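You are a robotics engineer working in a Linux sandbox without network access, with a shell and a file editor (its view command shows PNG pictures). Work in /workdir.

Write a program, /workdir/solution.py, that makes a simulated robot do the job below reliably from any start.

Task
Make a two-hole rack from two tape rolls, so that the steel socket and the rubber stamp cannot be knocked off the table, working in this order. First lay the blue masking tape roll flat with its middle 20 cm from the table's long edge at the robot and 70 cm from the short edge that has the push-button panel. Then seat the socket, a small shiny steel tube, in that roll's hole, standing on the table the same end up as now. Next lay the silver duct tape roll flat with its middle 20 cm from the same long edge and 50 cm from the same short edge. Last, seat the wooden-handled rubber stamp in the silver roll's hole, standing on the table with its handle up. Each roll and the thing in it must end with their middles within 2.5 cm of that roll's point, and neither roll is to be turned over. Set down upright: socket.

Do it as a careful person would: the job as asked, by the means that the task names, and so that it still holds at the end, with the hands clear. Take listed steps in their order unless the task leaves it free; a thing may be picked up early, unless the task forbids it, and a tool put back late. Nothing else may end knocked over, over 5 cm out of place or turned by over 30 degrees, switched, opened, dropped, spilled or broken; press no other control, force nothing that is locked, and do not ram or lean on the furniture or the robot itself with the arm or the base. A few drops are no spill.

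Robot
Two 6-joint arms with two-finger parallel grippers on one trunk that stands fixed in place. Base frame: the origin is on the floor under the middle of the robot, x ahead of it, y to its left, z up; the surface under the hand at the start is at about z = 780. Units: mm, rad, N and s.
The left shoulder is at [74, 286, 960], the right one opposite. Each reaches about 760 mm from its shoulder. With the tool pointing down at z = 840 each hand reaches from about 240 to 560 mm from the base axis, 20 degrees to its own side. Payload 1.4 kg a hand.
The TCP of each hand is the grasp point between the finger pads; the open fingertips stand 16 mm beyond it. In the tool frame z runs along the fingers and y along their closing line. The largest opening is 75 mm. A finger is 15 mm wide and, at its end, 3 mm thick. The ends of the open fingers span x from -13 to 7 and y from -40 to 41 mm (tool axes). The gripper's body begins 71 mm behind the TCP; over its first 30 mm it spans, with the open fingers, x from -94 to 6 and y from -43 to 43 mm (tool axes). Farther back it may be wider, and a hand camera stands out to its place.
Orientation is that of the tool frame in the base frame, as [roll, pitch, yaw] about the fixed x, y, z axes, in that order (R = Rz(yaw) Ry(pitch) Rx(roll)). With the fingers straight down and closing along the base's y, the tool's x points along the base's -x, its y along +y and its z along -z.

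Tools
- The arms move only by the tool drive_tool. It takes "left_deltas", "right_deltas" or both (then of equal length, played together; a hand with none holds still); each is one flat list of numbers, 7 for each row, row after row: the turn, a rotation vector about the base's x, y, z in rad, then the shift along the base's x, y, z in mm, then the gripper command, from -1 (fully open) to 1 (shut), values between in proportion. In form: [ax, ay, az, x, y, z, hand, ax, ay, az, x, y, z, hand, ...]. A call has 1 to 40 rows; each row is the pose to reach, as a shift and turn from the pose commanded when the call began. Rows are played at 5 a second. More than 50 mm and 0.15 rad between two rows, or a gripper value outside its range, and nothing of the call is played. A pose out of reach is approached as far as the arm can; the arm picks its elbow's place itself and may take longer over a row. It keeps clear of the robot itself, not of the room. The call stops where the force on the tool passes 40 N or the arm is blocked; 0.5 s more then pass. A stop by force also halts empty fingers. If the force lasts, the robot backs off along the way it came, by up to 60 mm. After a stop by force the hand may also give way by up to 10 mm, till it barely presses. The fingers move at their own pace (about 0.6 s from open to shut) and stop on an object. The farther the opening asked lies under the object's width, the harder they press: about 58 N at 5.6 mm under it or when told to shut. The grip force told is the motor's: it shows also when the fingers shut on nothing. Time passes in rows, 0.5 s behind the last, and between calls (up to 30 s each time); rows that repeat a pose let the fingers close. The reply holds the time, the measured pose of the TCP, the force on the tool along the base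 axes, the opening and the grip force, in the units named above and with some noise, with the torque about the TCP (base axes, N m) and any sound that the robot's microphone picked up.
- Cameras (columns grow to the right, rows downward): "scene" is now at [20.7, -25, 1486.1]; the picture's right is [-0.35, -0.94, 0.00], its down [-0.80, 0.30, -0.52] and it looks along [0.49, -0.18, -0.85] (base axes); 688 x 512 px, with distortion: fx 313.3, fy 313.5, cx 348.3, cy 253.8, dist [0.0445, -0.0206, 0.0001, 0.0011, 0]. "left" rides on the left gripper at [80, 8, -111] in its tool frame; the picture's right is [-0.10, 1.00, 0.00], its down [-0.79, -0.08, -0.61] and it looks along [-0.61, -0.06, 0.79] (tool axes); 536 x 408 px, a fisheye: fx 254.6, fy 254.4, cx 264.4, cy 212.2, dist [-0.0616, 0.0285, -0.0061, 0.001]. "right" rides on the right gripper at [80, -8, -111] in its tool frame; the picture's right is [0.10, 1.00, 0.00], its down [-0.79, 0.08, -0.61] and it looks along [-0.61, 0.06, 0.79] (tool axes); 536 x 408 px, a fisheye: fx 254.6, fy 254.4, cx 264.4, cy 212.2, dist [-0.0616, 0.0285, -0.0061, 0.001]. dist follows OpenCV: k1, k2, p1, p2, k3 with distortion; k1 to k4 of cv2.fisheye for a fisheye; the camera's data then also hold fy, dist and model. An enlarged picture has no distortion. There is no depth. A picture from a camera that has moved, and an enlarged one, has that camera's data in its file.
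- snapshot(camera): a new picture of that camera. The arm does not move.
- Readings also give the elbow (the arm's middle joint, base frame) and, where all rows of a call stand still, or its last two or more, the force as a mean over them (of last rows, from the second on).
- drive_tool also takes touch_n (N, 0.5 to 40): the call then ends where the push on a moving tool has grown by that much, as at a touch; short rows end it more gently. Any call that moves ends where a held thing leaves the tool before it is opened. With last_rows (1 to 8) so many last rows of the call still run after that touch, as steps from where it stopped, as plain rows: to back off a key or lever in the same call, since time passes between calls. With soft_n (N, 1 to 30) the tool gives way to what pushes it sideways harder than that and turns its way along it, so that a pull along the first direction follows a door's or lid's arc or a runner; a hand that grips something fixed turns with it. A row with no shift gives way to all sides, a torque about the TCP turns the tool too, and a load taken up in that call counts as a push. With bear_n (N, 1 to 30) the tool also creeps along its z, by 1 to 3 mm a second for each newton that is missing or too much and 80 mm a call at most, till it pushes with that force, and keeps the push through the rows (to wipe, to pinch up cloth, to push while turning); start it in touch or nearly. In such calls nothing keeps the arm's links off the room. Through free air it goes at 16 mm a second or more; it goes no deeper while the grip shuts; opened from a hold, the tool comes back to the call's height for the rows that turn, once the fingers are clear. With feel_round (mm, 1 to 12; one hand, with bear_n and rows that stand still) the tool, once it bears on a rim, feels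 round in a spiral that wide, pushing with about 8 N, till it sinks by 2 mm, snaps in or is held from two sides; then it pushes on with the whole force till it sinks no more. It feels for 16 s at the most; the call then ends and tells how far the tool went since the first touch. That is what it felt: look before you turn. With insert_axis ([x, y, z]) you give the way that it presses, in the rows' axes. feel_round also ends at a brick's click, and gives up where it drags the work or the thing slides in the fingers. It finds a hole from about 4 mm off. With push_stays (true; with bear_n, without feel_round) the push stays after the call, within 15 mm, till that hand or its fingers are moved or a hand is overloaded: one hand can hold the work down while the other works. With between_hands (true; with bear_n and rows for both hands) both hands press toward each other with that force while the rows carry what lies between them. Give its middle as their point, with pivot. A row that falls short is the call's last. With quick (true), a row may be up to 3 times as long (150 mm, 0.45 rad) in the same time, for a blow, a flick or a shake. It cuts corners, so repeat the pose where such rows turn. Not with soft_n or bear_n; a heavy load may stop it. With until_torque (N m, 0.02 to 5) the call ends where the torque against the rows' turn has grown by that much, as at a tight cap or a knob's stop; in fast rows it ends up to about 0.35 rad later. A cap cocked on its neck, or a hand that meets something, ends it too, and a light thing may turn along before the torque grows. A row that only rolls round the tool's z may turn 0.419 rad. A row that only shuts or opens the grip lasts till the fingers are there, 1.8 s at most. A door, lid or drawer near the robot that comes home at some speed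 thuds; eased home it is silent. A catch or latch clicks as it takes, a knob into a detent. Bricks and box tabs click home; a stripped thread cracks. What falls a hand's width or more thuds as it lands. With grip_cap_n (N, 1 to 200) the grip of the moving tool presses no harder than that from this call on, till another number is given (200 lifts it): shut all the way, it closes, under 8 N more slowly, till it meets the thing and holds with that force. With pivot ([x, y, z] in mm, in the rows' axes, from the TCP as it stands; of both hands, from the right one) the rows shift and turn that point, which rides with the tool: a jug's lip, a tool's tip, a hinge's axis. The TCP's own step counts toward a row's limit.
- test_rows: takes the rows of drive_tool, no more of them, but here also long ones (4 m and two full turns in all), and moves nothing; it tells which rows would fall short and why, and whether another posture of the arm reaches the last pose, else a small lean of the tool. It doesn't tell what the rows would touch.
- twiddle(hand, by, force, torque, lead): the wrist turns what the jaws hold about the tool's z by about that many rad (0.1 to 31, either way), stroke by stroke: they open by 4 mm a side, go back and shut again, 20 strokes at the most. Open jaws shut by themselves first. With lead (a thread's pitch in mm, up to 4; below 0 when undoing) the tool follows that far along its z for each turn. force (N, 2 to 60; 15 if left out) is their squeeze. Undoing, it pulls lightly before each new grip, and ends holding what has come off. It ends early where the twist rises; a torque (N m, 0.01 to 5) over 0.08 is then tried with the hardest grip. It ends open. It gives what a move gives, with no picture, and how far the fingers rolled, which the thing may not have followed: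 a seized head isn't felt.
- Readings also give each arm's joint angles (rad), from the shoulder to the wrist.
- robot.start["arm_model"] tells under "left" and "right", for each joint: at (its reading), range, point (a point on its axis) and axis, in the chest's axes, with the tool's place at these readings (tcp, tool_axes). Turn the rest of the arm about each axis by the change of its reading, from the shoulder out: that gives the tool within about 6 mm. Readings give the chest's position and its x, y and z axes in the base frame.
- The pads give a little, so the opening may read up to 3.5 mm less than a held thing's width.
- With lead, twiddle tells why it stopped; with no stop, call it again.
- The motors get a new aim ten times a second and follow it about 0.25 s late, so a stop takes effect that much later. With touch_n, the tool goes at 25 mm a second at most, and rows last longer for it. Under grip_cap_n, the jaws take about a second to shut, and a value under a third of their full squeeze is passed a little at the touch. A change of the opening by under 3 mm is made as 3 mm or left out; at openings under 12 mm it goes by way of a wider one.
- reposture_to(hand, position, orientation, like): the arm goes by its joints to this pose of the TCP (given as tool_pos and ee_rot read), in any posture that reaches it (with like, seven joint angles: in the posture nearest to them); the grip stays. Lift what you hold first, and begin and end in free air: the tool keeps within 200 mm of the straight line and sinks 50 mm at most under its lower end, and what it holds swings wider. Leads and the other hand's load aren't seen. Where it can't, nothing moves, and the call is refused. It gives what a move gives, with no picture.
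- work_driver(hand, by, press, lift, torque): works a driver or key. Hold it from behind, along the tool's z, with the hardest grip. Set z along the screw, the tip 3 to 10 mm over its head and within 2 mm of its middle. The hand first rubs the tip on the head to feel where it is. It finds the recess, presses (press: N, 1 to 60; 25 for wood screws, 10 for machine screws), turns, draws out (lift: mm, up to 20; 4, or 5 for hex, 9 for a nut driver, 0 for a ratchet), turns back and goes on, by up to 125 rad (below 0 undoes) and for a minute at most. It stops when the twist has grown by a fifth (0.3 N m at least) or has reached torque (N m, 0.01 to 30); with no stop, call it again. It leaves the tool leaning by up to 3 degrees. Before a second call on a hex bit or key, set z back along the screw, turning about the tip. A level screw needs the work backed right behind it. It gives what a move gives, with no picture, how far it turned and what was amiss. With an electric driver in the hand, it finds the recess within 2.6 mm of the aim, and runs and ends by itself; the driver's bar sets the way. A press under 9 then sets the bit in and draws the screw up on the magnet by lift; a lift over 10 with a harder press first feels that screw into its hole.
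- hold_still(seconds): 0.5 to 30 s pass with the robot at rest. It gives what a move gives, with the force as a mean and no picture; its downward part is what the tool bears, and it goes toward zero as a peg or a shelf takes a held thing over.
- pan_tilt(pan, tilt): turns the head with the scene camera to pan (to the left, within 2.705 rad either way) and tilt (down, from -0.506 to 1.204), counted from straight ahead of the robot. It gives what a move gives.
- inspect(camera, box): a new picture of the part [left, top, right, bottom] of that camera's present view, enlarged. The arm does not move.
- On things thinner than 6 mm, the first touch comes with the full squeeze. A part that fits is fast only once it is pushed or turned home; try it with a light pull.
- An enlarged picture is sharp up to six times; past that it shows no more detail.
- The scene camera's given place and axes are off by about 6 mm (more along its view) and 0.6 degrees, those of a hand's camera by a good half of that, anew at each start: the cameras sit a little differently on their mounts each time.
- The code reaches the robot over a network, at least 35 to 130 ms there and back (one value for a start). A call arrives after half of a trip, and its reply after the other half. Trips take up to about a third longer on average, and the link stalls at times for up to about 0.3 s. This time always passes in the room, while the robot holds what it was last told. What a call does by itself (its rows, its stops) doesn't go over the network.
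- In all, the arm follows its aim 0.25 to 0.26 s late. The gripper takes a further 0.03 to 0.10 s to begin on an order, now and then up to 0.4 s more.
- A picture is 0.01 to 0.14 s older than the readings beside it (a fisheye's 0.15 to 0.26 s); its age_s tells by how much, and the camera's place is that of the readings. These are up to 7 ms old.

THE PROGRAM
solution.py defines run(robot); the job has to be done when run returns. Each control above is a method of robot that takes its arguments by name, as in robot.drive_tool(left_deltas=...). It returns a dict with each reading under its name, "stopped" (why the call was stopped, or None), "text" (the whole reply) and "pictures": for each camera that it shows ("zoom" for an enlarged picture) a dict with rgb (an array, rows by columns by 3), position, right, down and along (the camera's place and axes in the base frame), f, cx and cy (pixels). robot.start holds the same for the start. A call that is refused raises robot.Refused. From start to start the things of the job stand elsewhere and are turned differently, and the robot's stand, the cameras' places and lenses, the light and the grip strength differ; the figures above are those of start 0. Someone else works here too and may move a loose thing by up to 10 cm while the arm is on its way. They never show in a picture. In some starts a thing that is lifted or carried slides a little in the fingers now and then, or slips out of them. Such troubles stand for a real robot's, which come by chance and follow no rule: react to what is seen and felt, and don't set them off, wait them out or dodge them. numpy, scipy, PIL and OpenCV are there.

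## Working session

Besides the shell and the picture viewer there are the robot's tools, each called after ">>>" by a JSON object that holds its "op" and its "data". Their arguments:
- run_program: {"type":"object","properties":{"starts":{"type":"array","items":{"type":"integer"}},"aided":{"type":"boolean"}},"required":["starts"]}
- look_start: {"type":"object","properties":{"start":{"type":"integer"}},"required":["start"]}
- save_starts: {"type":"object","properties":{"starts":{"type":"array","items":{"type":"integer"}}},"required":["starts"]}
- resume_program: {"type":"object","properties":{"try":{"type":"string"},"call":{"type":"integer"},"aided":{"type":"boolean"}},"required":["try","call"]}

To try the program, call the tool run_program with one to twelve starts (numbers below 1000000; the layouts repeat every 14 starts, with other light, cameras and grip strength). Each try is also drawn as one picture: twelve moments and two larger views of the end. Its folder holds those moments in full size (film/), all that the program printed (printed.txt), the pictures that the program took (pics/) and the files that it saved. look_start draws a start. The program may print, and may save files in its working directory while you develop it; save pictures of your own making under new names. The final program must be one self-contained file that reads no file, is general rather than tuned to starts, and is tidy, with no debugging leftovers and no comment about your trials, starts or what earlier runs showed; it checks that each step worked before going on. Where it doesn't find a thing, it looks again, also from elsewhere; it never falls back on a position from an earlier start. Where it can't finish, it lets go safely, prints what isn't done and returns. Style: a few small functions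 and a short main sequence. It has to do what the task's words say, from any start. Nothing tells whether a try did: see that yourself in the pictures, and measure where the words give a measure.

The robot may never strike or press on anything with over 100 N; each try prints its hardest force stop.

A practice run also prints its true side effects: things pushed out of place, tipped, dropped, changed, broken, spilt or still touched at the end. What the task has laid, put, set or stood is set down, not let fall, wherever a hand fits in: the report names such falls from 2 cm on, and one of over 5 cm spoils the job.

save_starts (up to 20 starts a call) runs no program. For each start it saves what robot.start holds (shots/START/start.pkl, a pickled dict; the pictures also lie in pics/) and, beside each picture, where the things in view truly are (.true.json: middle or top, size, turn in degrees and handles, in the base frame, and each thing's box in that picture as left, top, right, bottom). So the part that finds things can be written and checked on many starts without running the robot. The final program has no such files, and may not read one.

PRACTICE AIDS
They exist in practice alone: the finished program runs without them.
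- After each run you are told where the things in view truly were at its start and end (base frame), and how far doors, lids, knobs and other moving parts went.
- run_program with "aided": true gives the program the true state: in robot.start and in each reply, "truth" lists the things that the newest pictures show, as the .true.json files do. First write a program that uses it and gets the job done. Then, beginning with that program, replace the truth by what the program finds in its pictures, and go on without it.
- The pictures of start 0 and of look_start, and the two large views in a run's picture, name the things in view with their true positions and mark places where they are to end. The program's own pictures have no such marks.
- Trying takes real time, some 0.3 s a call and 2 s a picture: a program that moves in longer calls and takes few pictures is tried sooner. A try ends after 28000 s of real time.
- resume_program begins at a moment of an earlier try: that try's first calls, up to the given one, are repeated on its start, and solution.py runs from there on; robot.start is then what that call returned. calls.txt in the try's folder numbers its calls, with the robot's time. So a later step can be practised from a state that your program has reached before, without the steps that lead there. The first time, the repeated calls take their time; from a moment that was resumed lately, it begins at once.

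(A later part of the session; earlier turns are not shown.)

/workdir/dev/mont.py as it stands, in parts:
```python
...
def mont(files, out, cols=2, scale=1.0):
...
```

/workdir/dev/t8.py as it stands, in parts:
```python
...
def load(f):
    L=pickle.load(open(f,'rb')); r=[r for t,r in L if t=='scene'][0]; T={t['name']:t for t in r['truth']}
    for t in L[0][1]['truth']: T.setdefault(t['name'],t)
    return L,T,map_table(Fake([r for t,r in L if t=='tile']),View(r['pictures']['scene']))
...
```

```bash
cd /workdir; ls; ls dev runs; cat dev/p1.py
```

```text
dev
pics
runs
shots
solution.py
start0
dev:
base.py
e1.py
e2.py
e3.py
e4.py
kin.py
m1.png
m2.png
map10.png
map13.png
map2.png
map5.png
mont.py
p1.py
reg10.png
reg13.png
reg2.png
reg5.png
stampviews.pkl
t1.py
t2.py
t3.py
t4.py
t5.py
t6.py
t7.py
t8.py
vis.py

runs:
002_start1
003_start0
004_start10
004_start13
004_start2
004_start5
005_start4
005_start6
006_start14
006_start15
006_start16
006_start17
006_start18
006_start19
006_start20
006_start21
006_start22
006_start23
006_start24
006_start25
"""Makes a two-hole rack from two tape rolls and seats the socket and the stamp in it.

The head camera gives a top-down map of the table. Each hand picture is matched against the
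speckles of that map, which tells where the hand truly is. Units: mm and rad.
"""
from collections import namedtuple
from itertools import product

import cv2
import numpy as np
from numpy.linalg import inv, norm
from scipy import ndimage, stats
from scipy.optimize import least_squares
from scipy.spatial.transform import Rotation

TABLE = 780.0
UP = np.array([0.0, 0.0, 1.0])
MAP_X, MAP_Y = (150, 1000), (-600, 720)

Thing = namedtuple("Thing", "name radius height grip_height grip_width")
BLUE = Thing("blue masking tape roll", 56, 25, 18, 18)
SILVER = Thing("silver duct tape roll", 57.5, 48, 33, 19.5)
SOCKET = Thing("socket", 9.2, 28, 18, 18)
STAMP = Thing("rubber stamp", 33, 78, 61, 31)
HOLE, CORE = 38, 41  # inner and outer radius of a roll's card core


# ---------------------------------------------------------------- poses and pictures

def pose(position=(0, 0, 0), rotation=np.eye(3)):
    matrix = np.eye(4)
    matrix[:3, :3], matrix[:3, 3] = rotation, position
    return matrix


def turned(vector):
    return Rotation.from_rotvec(vector).as_matrix()


def turn_between(start, end):
    return Rotation.from_matrix(end[:3, :3] @ start[:3, :3].T).as_rotvec()


def nudged(frame, shift=(0, 0, 0), turn=(0, 0, 0)):
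    """The frame, shifted and turned about its own origin, both in base axes."""
    return pose(frame[:3, 3] + shift, turned(turn) @ frame[:3, :3])


def apply(frame, points):
    return points @ frame[:3, :3].T + frame[:3, 3]


def plane(xs, ys, height=0.0):
    """A grid of points, 1 mm apart, at a height over the table."""
    x, y = np.mgrid[xs[0]:xs[1], ys[0]:ys[1]]
    return np.dstack([x, y, np.full(x.shape, TABLE + height)])


class View:
    """A picture together with its camera."""

    def __init__(self, picture):
        axes = np.array([picture[key] for key in ("right", "down", "along")], float).T
        self.pose = pose(picture["position"], Rotation.from_matrix(axes).as_matrix())
        self.rgb = picture["rgb"].astype(np.float32)
        self.size = np.array(self.rgb.shape[1::-1])
        self.focal = np.array([picture["f"], picture.get("fy", picture["f"])])
        self.centre = np.array([picture["cx"], picture["cy"]])
        self.fisheye = [*picture["dist"][::-1], 1] if picture.get("model") == "fisheye" else None

    def project(self, points):
        local = apply(inv(self.pose), points)
        side = np.maximum(norm(local[..., :2], axis=-1, keepdims=True), 1e-9)
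        angle = np.minimum(np.arctan2(side, local[..., 2:]), 1.5)
        radius = angle * np.polyval(self.fisheye, angle ** 2) if self.fisheye else np.tan(angle)
        return local[..., :2] / side * radius * self.focal + self.centre

    def rays(self, pixels):
        flat = (pixels - self.centre) / self.focal
        radius = np.maximum(norm(flat, axis=-1, keepdims=True), 1e-9)
        angle = np.arctan(radius)
        for _ in range(6 if self.fisheye else 0):
            angle = radius / np.polyval(self.fisheye, angle ** 2)
        local = np.concatenate([flat / radius * np.sin(angle), np.cos(angle)], -1)
        return local @ self.pose[:3, :3].T

    def on_plane(self, pixels, height=0.0):
        rays, eye = self.rays(pixels), self.pose[:3, 3]
        return eye + rays * (TABLE + height - eye[2]) / np.minimum(rays[..., 2:], -1e-3)

    def sample(self, points):
        """The colours seen at a grid of points; black outside the picture."""
        return cv2.remap(self.rgb, self.project(points).astype(np.float32), None, cv2.INTER_LINEAR)

    def balance(self, table_colours):
        """Scales the colours so that the bare table reads 1, 1, 1."""
        colours = table_colours.reshape(-1, 3)
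        light = colours.sum(1)
        self.rgb /= np.median(colours[light >= np.median(light)], 0) + 1e-3


def chroma(rgb):
    """How much redder than green, and how much greener than blue, each pixel is."""
    red, green, blue = np.log(np.moveaxis(rgb, -1, 0) + 0.02)
    return red - green, green - blue


def map_table(robot, head):
    """Joins enlarged head pictures into one view from straight above, 1 mm a pixel."""
    grid, total, weights = plane(MAP_X, MAP_Y), 0, 1e-6
    for xs, ys in product([(220, 530), (500, 1000)], [(-600, -140), (-180, 280), (240, 720)]):
        corners = head.project(np.array([[x, y, TABLE] for x in xs for y in ys]))
        box = np.clip([corners.min(0), corners.max(0)], 0, head.size).astype(int).ravel().tolist()
        tile = View(robot.inspect(camera="scene", box=box)["pictures"]["zoom"])
        pixels = tile.project(grid)
        weight = np.clip(np.minimum(pixels, tile.size - 1 - pixels).min(-1, keepdims=True) - 2, 0, 60)
        total, weights = total + tile.sample(grid) * weight, weights + weight
    x, y, z = head.pose[:3, 3]
    view = View(dict(rgb=total / weights, position=(x, y, z), right=(0, 1, 0), down=(1, 0, 0), along=-UP,
                     f=z - TABLE, cx=y - MAP_Y[0], cy=x - MAP_X[0]))
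    view.balance(view.sample(plane((380, 580), (-350, 450))))
    return view


def speckles(rgb):
    grey = np.log(rgb.mean(2) + 0.1 * np.percentile(rgb[::4, ::4], 90) + 1e-6).astype(np.float32)
    return np.clip(cv2.GaussianBlur(grey, (0, 0), 1) - cv2.GaussianBlur(grey, (0, 0), 4), -0.06, 0.06)


def match_patches(view, top, search, half=16):
    """Pairs of pixels: where a patch of the table is seen, and where the map expects it."""
    ground = view.on_plane(np.dstack(np.meshgrid(*map(np.arange, view.size))))
    seen, expected = speckles(view.rgb), speckles(top.sample(ground))
    eye, grey = view.pose[:3, 3], view.rgb.mean(2)
    usable = norm(ground - eye, axis=2) < 6 * (eye[2] - TABLE)
    usable &= ndimage.uniform_filter(1.0 * (grey < 0.3 * np.percentile(grey, 90)), 2 * half) < 0.05
    pairs = []
    for u, v in product(*(range(half + 3, n - half - 3, half) for n in view.size)):
        if not usable[v, u]:
            continue
        left, upper = max(0, u - half - search), max(0, v - half - search)
        score = cv2.matchTemplate(expected[upper:v + half + search, left:u + half + search],
                                  seen[v - half:v + half, u - half:u + half], cv2.TM_CCOEFF_NORMED)
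        peak = summit(score)
        if score.max() > 0.45 and peak is not None:
            pairs.append([(u, v), peak[::-1] + (left + half, upper + half)])
    return np.reshape(pairs, (-1, 2, 2)).transpose(1, 0, 2)


def summit(score):
    """Row and column of the highest score, between pixels; None if it lies on the border."""
    row, column = np.unravel_index(score.argmax(), score.shape)
    if not (0 < row < score.shape[0] - 1 and 0 < column < score.shape[1] - 1):
        return None
    before, at, after = np.array([score[row - 1:row + 2, column], score[row, column - 1:column + 2]]).T
    return (row, column) + (before - after) / (2 * (before - 2 * at + after) - 1e-9)


def register(view, top):
    """Corrects a hand picture's pose and colours by the table in it. Tells whether that worked."""
    guess, change = view.pose, np.zeros(6)

    def misses(change):
        view.pose = nudged(guess, change[:3], change[3:] / 200)
        return view.project(ground) - seen

    for search in (45, 8, 3):
        seen, expected = match_patches(view, top, search)
        if len(seen) < 20:
            return False
        if search > 8:  # keep the largest group of patches that are displaced alike
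            apart = lambda points: norm(points[:, None] - points, axis=2)
            alike = apart(seen - expected) < 4 + 0.08 * apart(seen)
            group = alike[alike.sum(1).argmax()]
            seen, expected = seen[group], expected[group]
        ground = view.on_plane(expected)
        change = least_squares(lambda c: np.r_[misses(c).ravel(), 0.02 * c], change, loss="cauchy",
                               f_scale=3 if search > 8 else 1).x
        good = norm(misses(change), axis=1) < 1.2
    if good.sum() < max(20, 0.5 * len(good)):
        return False
    view.balance(view.sample(ground[None, good]))
    return True


# ---------------------------------------------------------------- finding things

def edge_line(band):
    """Slope and offset of the line where the rows of a band of the map step up to the table."""
    band = cv2.GaussianBlur(band, (0, 0), 1.5)
    bright = band > 0.8 * np.percentile(band, 85, axis=1, keepdims=True)
    steps = ndimage.binary_opening(bright, np.ones((1, 12))).argmax(1)
    return stats.siegelslopes(steps)[:2]


def table_frame(top):
    """The table's corner at the robot and the panel; x runs along the short edge, -y along the long one."""
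    slope, front = edge_line(top.sample(plane((MAP_X[0], 600), (-400, 450)))[..., 0].T)
    near = int(MAP_X[0] + front + 900 * slope) + 20
    lean, side = edge_line(top.sample(plane((near, near + 260), (300, MAP_Y[1])))[:, ::-1, 0])
    y = MAP_Y[1] - 1 - side
    corner = (MAP_X[0] + front + slope * (y + 400), y, TABLE)
    return pose(corner, turned(-np.arctan(slope) * UP)) @ np.array([[1, 0, 0, 0], [-lean - -slope, 1, 0, 0], [0, 0, 1, 0], [0, 0, 0, 1]])


def search_grid(near, height, margin):
    """The points to search at a height: round a place, or else all over the table."""
    if near is None:
        return plane((200, 880), (-560, 560), height)
    x, y = near[:2].astype(int)
    return plane((x - margin, x + margin), (y - margin, y + margin), height)


def ring_mean(image, inner, outer, spin=0):
    """The mean of the image on a ring round each pixel, weighted by cos and sin of spin times the angle."""
    x, y = np.mgrid[-int(outer) - 1:int(outer) + 2, -int(outer) - 1:int(outer) + 2]
    ring = np.clip(np.minimum(np.hypot(x, y) - inner, outer - np.hypot(x, y)) + 0.5, 0, 1)
    kernel = ring / ring.sum() * np.exp(1j * spin * np.arctan2(y, x))
    filtered = lambda part, weights: cv2.filter2D(part.astype(np.float32), -1, weights.astype(np.float32))
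    return filtered(image.real, kernel.real) + (filtered(image.imag, kernel.imag) if spin else 0)


def best_place(score, grid, least):
    peak = summit(score)
    DEBUG.append(score)
    if peak is None or score.max() < least:
        return None
    return pose((*(grid[0, 0, :2] + peak), TABLE))


def find_roll(view, roll, near=None):
    """A roll that lies flat, found by the brown ring of its core and the tape's colour round it."""
    grid = search_grid(near, roll.height, 90)
    warm, yellow = chroma(view.sample(grid))
    card = np.clip((yellow - 0.08) / 0.2, 0, 1) * (warm > 0)
    score = ring_mean(card, HOLE, CORE) - ring_mean(card, CORE, CORE + 3)
    blue = ring_mean(yellow < -0.25, CORE + 3, roll.radius - 3) > 0.3
    return best_place(score * (blue == (roll is BLUE)), grid, 0.3)


def find_socket(view, near=None):
    """The standing socket, found by the round edge of its upper rim, be that bright or dark."""
    grid = search_grid(near, SOCKET.height, 40)
    rgb = view.sample(grid)
    grey = cv2.GaussianBlur(np.log(rgb.mean(2) + 0.1), (0, 0), 0.7)
    dx, dy = np.gradient(grey)
    slope = dx + 1j * dy
    score = ring_mean(slope ** 2 / (np.abs(slope) ** 2 + 0.06 ** 2), 8, 10, spin=2)
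    return best_place(score, grid, 0.3)


def stamp_distance(points):
    """How far points, given in the stamp's own frame, lie outside it."""
    heights = [18, 34, 42, 50, 56, 62, 68, 71, 77.5]
    radii = [8.4, 7, 9.7, 12.8, 14.8, 15.2, 14, 11, 0]
    over = np.abs(points - (0, 0, 11)) - (28, 10, 5)
    block = norm(np.maximum(over, 0), axis=-1) + np.minimum(over.max(-1), 0) - 3
    sole = (np.abs(points - (0, 0, 2)) - (29.5, 11.5, 2)).max(-1)
    z = points[..., 2]
    handle = (norm(points[..., :2], axis=-1) - np.interp(z, heights, radii)) * np.interp(z, (66, 72), (1, 0.5))
    return np.minimum(np.minimum(block, sole), np.maximum(handle, np.abs(z - 46) - 32))


def wood_outline(view, near):
    """Pixels on the outline of the wooden patch nearest to a place, or of the largest on the table."""
    warm, yellow = chroma(cv2.GaussianBlur(view.rgb, (0, 0), 0.8))
    wood = ndimage.binary_fill_holes(ndimage.binary_closing((warm > 0.2) & (warm + yellow > 0.45), iterations=2))
    patches, count = ndimage.label(wood)
    index = np.arange(1, count + 1)
    weight = ndimage.sum((warm > 0.27) & (yellow > 0.35), patches, index)
    if near is not None and count:
        middles = np.array(ndimage.center_of_mass(wood, patches, index))[:, ::-1]
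        weight *= norm(middles - view.project(near), axis=1) < 70
    if not count or weight.max() < 100:
        return None
    patch = patches == index[weight.argmax()]
    pixels = np.argwhere(patch & ~ndimage.binary_erosion(patch, border_value=1))[:, ::-1]
    return pixels[::1 + len(pixels) // 200]


def fit_stamp(view, outline, guess, free):
    """Moves the stamp's model until it fills the outline. free weighs the three shifts and turns."""
    eye, rays = view.pose[:3, 3], view.rays(outline)
    depths = rays @ (apply(guess, 39 * UP) - eye)
    points = eye + rays[:, None] * (depths[:, None] + np.arange(-45, 46, 1.5))[..., None]
    placed = lambda change: nudged(guess, change[:3] * free[:3], change[3:6] * free[3:] / 40)
    misses = lambda change: stamp_distance(apply(inv(placed(change)), points)).min(1) + change[6]
    change = np.zeros(7)
    for scale in (4, 0.7):
        change = least_squares(lambda c: np.r_[misses(c), c[:6] * 0.05, c[6] * 2], change, loss="cauchy", f_scale=scale,
                               max_nfev=30).x
    return np.mean(np.abs(misses(change)) < 1.2), placed(change), change[6]


def find_stamp(view, near=None):
    """The standing stamp, found by the outline of its wood."""
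    outline = wood_outline(view, None if near is None else near + 30 * UP)
    if outline is None:
        return None
    foot = view.on_plane(outline.mean(0), 30) - 30 * UP if near is None else near
    fits = [fit_stamp(view, outline, pose(foot, turned(yaw * UP)), np.array([1, 1, 0, 0, 0, 1])) for yaw in (-1, 0, 1, 1.57)]
    share, place, bias = max(fits, key=lambda fit: fit[0])
    DEBUG.append((share, bias))
    return place if share > 0.6 else None


def find(view, thing, near=None):
    """The pose of the middle of a thing's foot, or None."""
    if thing is STAMP:
        return find_stamp(view, near)
    return find_socket(view, near) if thing is SOCKET else find_roll(view, thing, near)
DEBUG=[]
```

```bash
cd /workdir; cat dev/t8.py; echo ------; cat dev/base.py; echo ------; cat dev/e3.py; echo -----; cat dev/mont.py
```

```text
import sys,time,re,pickle,glob; sys.path.insert(0,'dev')
from p1 import *
np.set_printoptions(precision=1,suppress=True,linewidth=190)
NAMES={BLUE:'masking tape',SILVER:'duct tape',SOCKET:'socket',STAMP:'rubber stamp'}
class Fake:
    def __init__(s,tiles): s.t=list(tiles)
    def inspect(s,**k): return s.t.pop(0)
def load(f):
    L=pickle.load(open(f,'rb')); r=[r for t,r in L if t=='scene'][0]; T={t['name']:t for t in r['truth']}
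    for t in L[0][1]['truth']: T.setdefault(t['name'],t)
    return L,T,map_table(Fake([r for t,r in L if t=='tile']),View(r['pictures']['scene']))
def second(score):
    s=score.copy(); r,c=np.unravel_index(s.argmax(),s.shape); s[max(0,r-20):r+20,max(0,c-20):c+20]=-1; r2,c2=np.unravel_index(s.argmax(),s.shape)
    return f'{score.max():.2f}/{s.max():.2f}'
if __name__=='__main__':
  for f in sorted(glob.glob('runs/00[46]_*/log.pkl')):
    t0=time.time(); L,T,top=load(f); t1=time.time()
    F=table_frame(top); st=T['white table front strip']['top']; c=np.array([st[0]-125,st[1]+870,780])
    out=[]; P=[];Q=[]
    for th in NAMES:
        p=find(top,th); d=DEBUG[-1]
        if p is None: out.append('None'); continue
        P.append(p[:2,3]); Q.append(T[NAMES[th]]['centre'][:2])
        out.append(f"{apply(inv(F),p[:3,3])[:2]-(np.array(Q[-1])-c[:2])} {second(d) if th is not STAMP else '%.2f %.2f'%d}")
    print(f[9:16],(F[:3,3]-c)[:2],'%.1f'%np.degrees(F[1,0]),*out,round(t1-t0,1),round(time.time()-t1,1))
------
import numpy as np, cv2, pickle
from scipy.spatial.transform import Rotation as Rot
np.set_printoptions(precision=2,suppress=True,linewidth=160)
LOG=[]
def keep(tag,r):
    LOG.append((tag,r)); return r
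def note(*a):
    print(*a,file=open('notes.txt','a'))
def dump():
    pickle.dump(LOG,open('log.pkl','wb'))
def tool(yaw,tilt,roll=0):
    return Rot.from_euler('z',yaw).as_matrix()@Rot.from_euler('y',-tilt).as_matrix()@np.diag([-1.,1,-1])@Rot.from_euler('z',roll).as_matrix()
def project(pic,P):
    P=np.atleast_2d(P).astype(float); A=np.array([pic['right'],pic['down'],pic['along']])
    c=(P-pic['position'])@A.T; x=c[:,:2]/c[:,2:]; d=pic.get('dist'); r=np.linalg.norm(x,axis=1,keepdims=True)
    if pic.get('model')=='fisheye':
        t=np.arctan2(np.linalg.norm(c[:,:2],axis=1,keepdims=True),c[:,2:]); x=c[:,:2]/np.linalg.norm(c[:,:2],axis=1,keepdims=True)*t*(1+d[0]*t**2+d[1]*t**4+d[2]*t**6+d[3]*t**8)
    elif d is not None:
        x=x*(1+d[0]*r**2+d[1]*r**4)
    return x*[pic['f'],pic.get('fy',pic['f'])]+[pic['cx'],pic['cy']]
class Arm:
    def __init__(s,robot,side):
        s.robot=robot; s.side=side; s.r=robot.start; s.p,s.R=s.read(); s.g=-1; s.root=np.array([60,300 if side=='left' else -300])
    def read(s):
        return np.array(s.r[s.side+'_tool_pos'],float),Rot.from_euler('xyz',s.r[s.side+'_ee_rot']).as_matrix()
    def facing(s,p,tilt):
        return tool(np.arctan2(p[1]-s.root[1],p[0]-s.root[0]),np.radians(tilt))
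    def go(s,p=None,R=None,g=None,step=40,hold=1,**kw):
        p=s.p if p is None else np.array(p,float); R=s.R if R is None else R; g=s.g if g is None else g
        d=p-s.p; w=Rot.from_matrix(R@s.R.T).as_rotvec()
        n=int(max(1,np.ceil(np.linalg.norm(d)/step),np.ceil(np.linalg.norm(w)/0.12)))
        rows=[[*(w*k/n),*(d*k/n),g] for k in range(1,n+1)]+[[*w,*d,g]]*hold
        s.r=s.robot.drive_tool(**{s.side+'_deltas':[float(v) for r in rows for v in r]},**kw)
        s.p,s.R,s.g=p,R,g
        q,Q=s.read()
        note(s.side,'t',s.r['time'],'cmd',p,'err',q-p,np.degrees(Rot.from_matrix(Q@R.T).as_rotvec()),'F',s.r[s.side+'_contact_force'],'w',s.r[s.side+'_grip_width'],s.r[s.side+'_grip_force'],s.r['stopped'],list(s.r.get('pictures',{})))
        return s.r
def zoom(robot,cam,pic,P,half):
    u,v=project(pic,P)[0]; h,w=pic['rgb'].shape[:2]; hh=half*h/w
    u=np.clip(u,half,w-half); v=np.clip(v,hh,h-hh)
    return robot.inspect(camera=cam,box=[int(u-half),int(v-hh),int(u+half),int(v+hh)])
------
class Chain:
    def __init__(s,robot,side):
        m=robot.start['arm_model'][side]; live=[i for i,a in enumerate(m['axis']) if any(a)]
        s.at,s.lim,s.axis,s.point=(np.array(m[k],float)[live] for k in ('at','range','axis','point'))
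        s.axis/=np.linalg.norm(s.axis,axis=1,keepdims=True)
        chest=np.array(robot.start['chest position']); s.point+=chest; s.tcp=m['tcp']+chest; s.R0=Rot.from_matrix(np.array(m['tool_axes']).T).as_matrix()
    def fk(s,q):
        R=np.eye(3); t=np.zeros(3); A=[];P=[]
        for a,p,Ri in zip(s.axis,s.point,Rot.from_rotvec(s.axis*(q-s.at)[:,None]).as_matrix()):
            A.append(R@a); P.append(R@p+t); t=R@(p-Ri@p)+t; R=R@Ri
        T=R@s.tcp+t
        return T,R@s.R0,np.vstack([np.cross(A,T-P).T,200*np.array(A).T])
    def ik(s,p,R,q):
        for _ in range(40):
            T,Q,J=s.fk(q); e=np.r_[p-T,200*Rot.from_matrix(R@Q.T).as_rotvec()]
            if np.linalg.norm(e)<.02: break
            d=np.linalg.solve(J.T@J+25*np.eye(6),J.T@e); q=np.clip(q+d/max(1,np.abs(d).max()/.4),*s.lim.T)
        return q
def run(robot):
    out=[]
    for side in ('left','right'):
        A=Arm(robot,side); C=Chain(robot,side); sg=1 if side=='left' else -1
        for p,tilt in (([330,250*sg,930],20),([520,200*sg,950],35),([680,200*sg,960],58)):
            A.go(p,A.facing(p,tilt)); q0=C.ik(A.p,A.R,C.at)
            for d,hold in ((.04,1),(.05,1),(.053,1),(.056,3),(.04,1),(.03,1),(.02,1),(-.02,1),(-.023,1),(-.026,3),(-.026,5),(0,1),(0.003,1),(.04,0)):
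                q=q0+d*np.array([1,-1,-1,1,1,1]); T,Q,_=C.fk(q); r=A.go(T,Q,hold=hold)
                qm=C.ik(*A.read(),q); out.append((side,p,d,q,qm,r))
        p=[150,560*sg,1020]; A.go([400,300*sg,1020],A.facing([400,300*sg],20)); A.go(p,A.facing(p,10))
    pickle.dump(out,open('log.pkl','wb'))
-----
import cv2, numpy as np, sys
def mont(files, out, cols=2, scale=1.0):
    ims=[cv2.imread(f) if isinstance(f,str) else f for f in files]
    ims=[cv2.resize(i,None,fx=scale,fy=scale,interpolation=cv2.INTER_AREA if scale<1 else cv2.INTER_CUBIC) for i in ims]
    h=max(i.shape[0] for i in ims); w=max(i.shape[1] for i in ims)
    rows=(len(ims)+cols-1)//cols
    M=np.zeros((rows*h,cols*w,3),np.uint8)
    for k,i in enumerate(ims):
        M[(k//cols)*h:(k//cols)*h+i.shape[0],(k%cols)*w:(k%cols)*w+i.shape[1]]=i
    cv2.imwrite(out,M)
if __name__=='__main__':
    mont(sys.argv[4:],sys.argv[1],int(sys.argv[2]),float(sys.argv[3]))
```

```bash
cd /workdir; python3 dev/t8.py; cat dev/t5.py; cat dev/e2.py
```

```text
start10 [  -7.6 -107.7] 24.0 [-7.9 32.5] 0.32/0.01 [-3.8 55.2] 0.35/0.17 [-2.2 86.4] 0.72/0.59 [ -6.8 -33.1] 0.81 1.65 5.0 5.2
start13 [-0.3  4. ] 0.0 [-3.7  5.1] 0.33/0.00 [-1.3  2.3] 0.41/0.16 [-1.1  3.2] 0.83/0.68 [1.1 4.5] 0.87 2.76 3.8 5.2
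start2/ [ 2.  -8.5] -0.5 [-6.6 11.4] 0.31/0.00 [-4.5  6.4] 0.35/0.14 [435.4 533.5] 0.62/0.55 [-6.7 10.2] 0.93 2.82 2.9 4.6
start5/ [ -4.4 -14. ] 0.0 None None [176.9 243.4] 0.78/0.61 [-9.7 13.1] 0.72 2.69 2.5 6.1
start14 [15.  -9.1] 0.5 [-4.2 16.8] 0.32/0.00 [-3.5  6.5] 0.37/0.17 [278.9 387.5] 0.64/0.62 [-1.8  8.6] 0.91 3.10 7.4 7.9
start15 [-9. -6.] 0.0 None [-6.4  6.9] 0.32/0.17 [449.  598.7] 0.67/0.65 [-5.5 12.5] 0.76 2.45 4.1 8.2
start16 [4.3 4. ] 0.0 [-0.6 -3.4] 0.44/0.01 [-0.3 -0.4] 0.51/0.15 [-0.5 -1.9] 0.66/0.53 [ 5.5 -4.2] 0.79 1.00 4.0 6.2
start17 [  5.4 -12. ] -0.0 [-2.7  7.3] 0.35/0.00 [-1.9  5. ] 0.39/0.17 [-1.6  6. ] 0.73/0.65 [-0.5  6. ] 0.80 1.52 4.2 6.7
start18 [ 1. -6.] 0.0 [-0.9 -1.4] 0.38/0.00 [-0.   1.5] 0.44/0.18 [-0.   0.8] 0.92/0.60 [ 3.9 -1.3] 0.88 2.69 3.8 6.0
start19 [  7.6 -13.6] -0.9 [-3.9  7.7] 0.35/0.00 [-1.7  4.6] 0.41/0.17 [183.9 239.6] 0.70/0.52 [-1.5  7.1] 0.78 1.81 3.4 7.3
start20 [1.7 2. ] 0.0 [-3.   3.6] 0.34/0.00 [-1.   1.6] 0.41/0.16 [-2.1  1.7] 0.90/0.51 [-0.4  2.2] 0.80 1.24 3.9 5.8
start21 [ -2.3 -14. ] -0.0 [-1.5  6.8] 0.39/0.00 [-1.6  6. ] 0.43/0.17 [-1.2  6.5] 0.87/0.64 [2.  5.8] 0.87 2.83 3.3 5.3
start22 [ -0.4 -17. ] -0.0 [-6.4 16.6] 0.30/0.00 [-3.5  8.4] 0.33/0.16 [285.8 267.4] 0.62/0.57 [-6.1 11.2] 0.75 2.37 3.1 5.3
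start23 [-14.  -10.7] -0.6 [-1.9  5.7] 0.37/0.00 [-1.6  4.6] 0.39/0.18 [-0.9  5.4] 0.79/0.56 [-2.6  7.4] 0.79 1.44 3.2 5.1
start24 [ -3.7 -13. ] 0.0 [-4.1 10.4] 0.36/0.00 [-2.4  5.4] 0.39/0.17 [-1.7  7.6] 0.74/0.52 [-2.   8.9] 0.81 1.31 3.4 4.2
start25 [10.6  2. ] 0.0 [-1.6 -2.3] 0.38/0.00 [-1.6 -0.6] 0.47/0.17 [229.9 205.6] 0.58/0.50 [ 7.  -2.6] 0.83 1.08 2.7 6.4
import sys,time,re; sys.path.insert(0,'dev')
from vis import *
def tips(p):
    g=cv2.resize(p['rgb'].max(2).astype(np.float32),None,fx=1,fy=1)
    m=(g<0.4*np.percentile(g,80)).astype(np.uint8)
    n,lab,st,_=cv2.connectedComponentsWithStats(m); out=[]
    h,w=m.shape
    for u in (40,w-40):
        k=np.bincount(lab[h-90:h-30,u-20:u+20].ravel())[1:].argmax()+1
        v,uu=np.nonzero(lab==k); top=v<v.min()+6
        out.append((uu[top].mean(),v[top].mean()))
    return np.array(out)
res={'left':[],'right':[]}
for s in range(14,26):
    L=pickle.load(open(f'runs/006_start{s}/log.pkl','rb')); st=L[0][1]
    for t,r in L:
        if t.startswith('tips'):
            c=t[5:]; p=r['pictures']['zoom']; uv=tips(p)
            R=Rot.from_euler('xyz',st[c+'_ee_rot']).as_matrix(); T=np.array(st[c+'_tool_pos'])
            d=rays(p,uv)@R; o=R.T@(p['position']-T)
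            # points on rays with equal z and 78 apart in y
            a=d/d[:,2:]; t_=77.5/abs(a[0,1]-a[1,1]); P=o+a*t_
            print(s,c,P[0],P[1],P.mean(0)); res[c].append(P)
for c in res: print(c,np.median(res[c],0),np.std(res[c],0))
def run(robot):
    keep('start',robot.start)
    L,R=Arm(robot,'left'),Arm(robot,'right')
    p=[150,600,1020]; L.go([300,300,1020]); r=L.go(p,L.facing(p,10))
    p=[150,-560,1020]; R.go([300,-300,1020]); R.go(p,R.facing(p,10))
    robot.pan_tilt(pan=0.0,tilt=0.92)
    r=keep('scene',robot.snapshot(camera='scene'))
    sc=r['pictures']['scene']; T={t['name']:t for t in r['truth']}
    for x in (400,720):
        for y in (300,0,-300):
            keep('tile',zoom(robot,'scene',sc,[x,y,780],110))
    for n in ['socket','rubber stamp','duct tape','masking tape']:
        z=keep('zoom '+n,zoom(robot,'scene',sc,T[n]['centre'],57))
    for A,n,tilt in [(R,'masking tape',25),(R,'socket',35),(R,'rubber stamp',58),(L,'duct tape',25),(L,'rubber stamp',58)]:
        c=np.array(T[n]['centre']); c[2]=T[n]['foot_top_z'][1]
        if np.linalg.norm(c[:2]-A.root)>715: continue
        Q=A.facing(c,tilt)
        A.go([*A.p[:2],1000])
        A.go([*(c-Q[:,2]*90)[:2],1000],Q)
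        for back in (90,35):
            A.go(c-Q[:,2]*back,Q)
            r=keep('hand '+n,robot.snapshot(camera=A.side)); r['read']=A.r
            keep('handzoom '+n,zoom(robot,A.side,r['pictures'][A.side],c,130))
        keep('scene '+n,zoom(robot,'scene',sc,A.p-Q[:,2]*50,90))
        A.go([*A.p[:2],1000])
        if n=='rubber stamp':
            p=[150,560*(1 if A is L else -1),1020]; A.go([400,p[1]/2,1020],A.facing([400,p[1]/2],20)); A.go(p,A.facing(p,10))
    dump()
```

View /workdir/dev/map10.png

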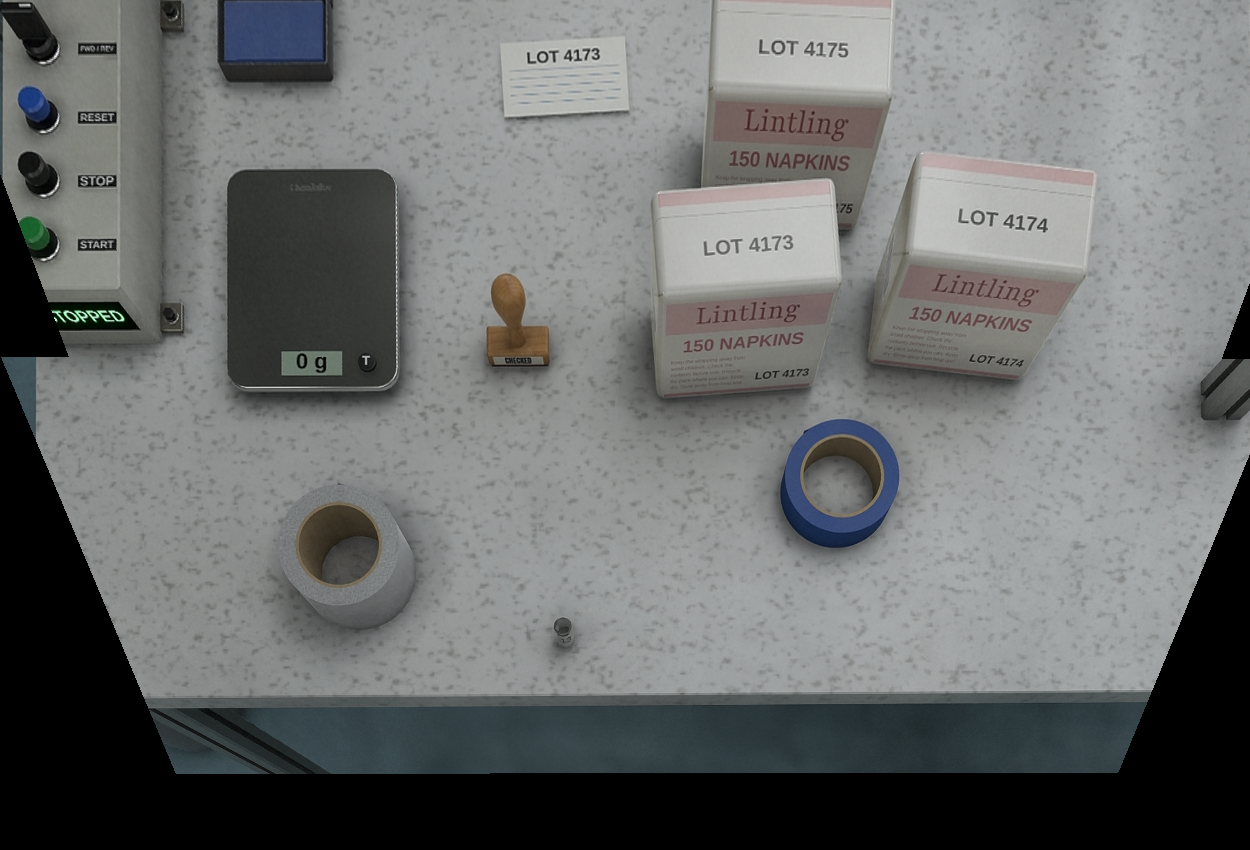

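```bash
cd /workdir; cat dev/e4.py; cat > dev/t9.py <<'EOF'
import sys; sys.path.insert(0,'dev')
from t8 import *
from mont import mont
ims=[]
for s in (15,22,16,19):
    L,T,top=load(f'runs/006_start{s}/log.pkl')
    im=np.clip(top.rgb[::-1,::-1,::-1]*170,0,255).astype(np.uint8); ims.append(np.ascontiguousarray(im))
mont(ims,'dev/m1.png',2,0.62)
EOF
python3 dev/t9.py
```

```text
def enlarge(robot,cam,pic,P):
    uv=project(pic,P); h,w=pic['rgb'].shape[:2]
    lo=np.clip(uv.min(0),0,[w,h]); hi=np.clip(uv.max(0),0,[w,h])
    return robot.inspect(camera=cam,box=[int(v) for v in (*lo,*hi)])
def run(robot):
    keep('start',robot.start)
    L,R=Arm(robot,'left'),Arm(robot,'right')
    for A in (L,R):
        keep('tips '+A.side,robot.inspect(camera=A.side,box=[170,130,366,250]))
    p=[150,600,1020]; L.go([300,300,1020]); r=L.go(p,L.facing(p,10))
    p=[150,-560,1020]; R.go([300,-300,1020]); R.go(p,R.facing(p,10))
    robot.pan_tilt(pan=0.0,tilt=0.92)
    r=keep('scene',robot.snapshot(camera='scene'))
    sc=r['pictures']['scene']
    for x0,x1 in ((220,530),(500,1000)):
        for y0,y1 in ((-600,-160),(-200,240),(200,660)):
            keep('tile',enlarge(robot,'scene',sc,[[x,y,780] for x in (x0,x1) for y in (y0,y1)]))
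    dump()
```

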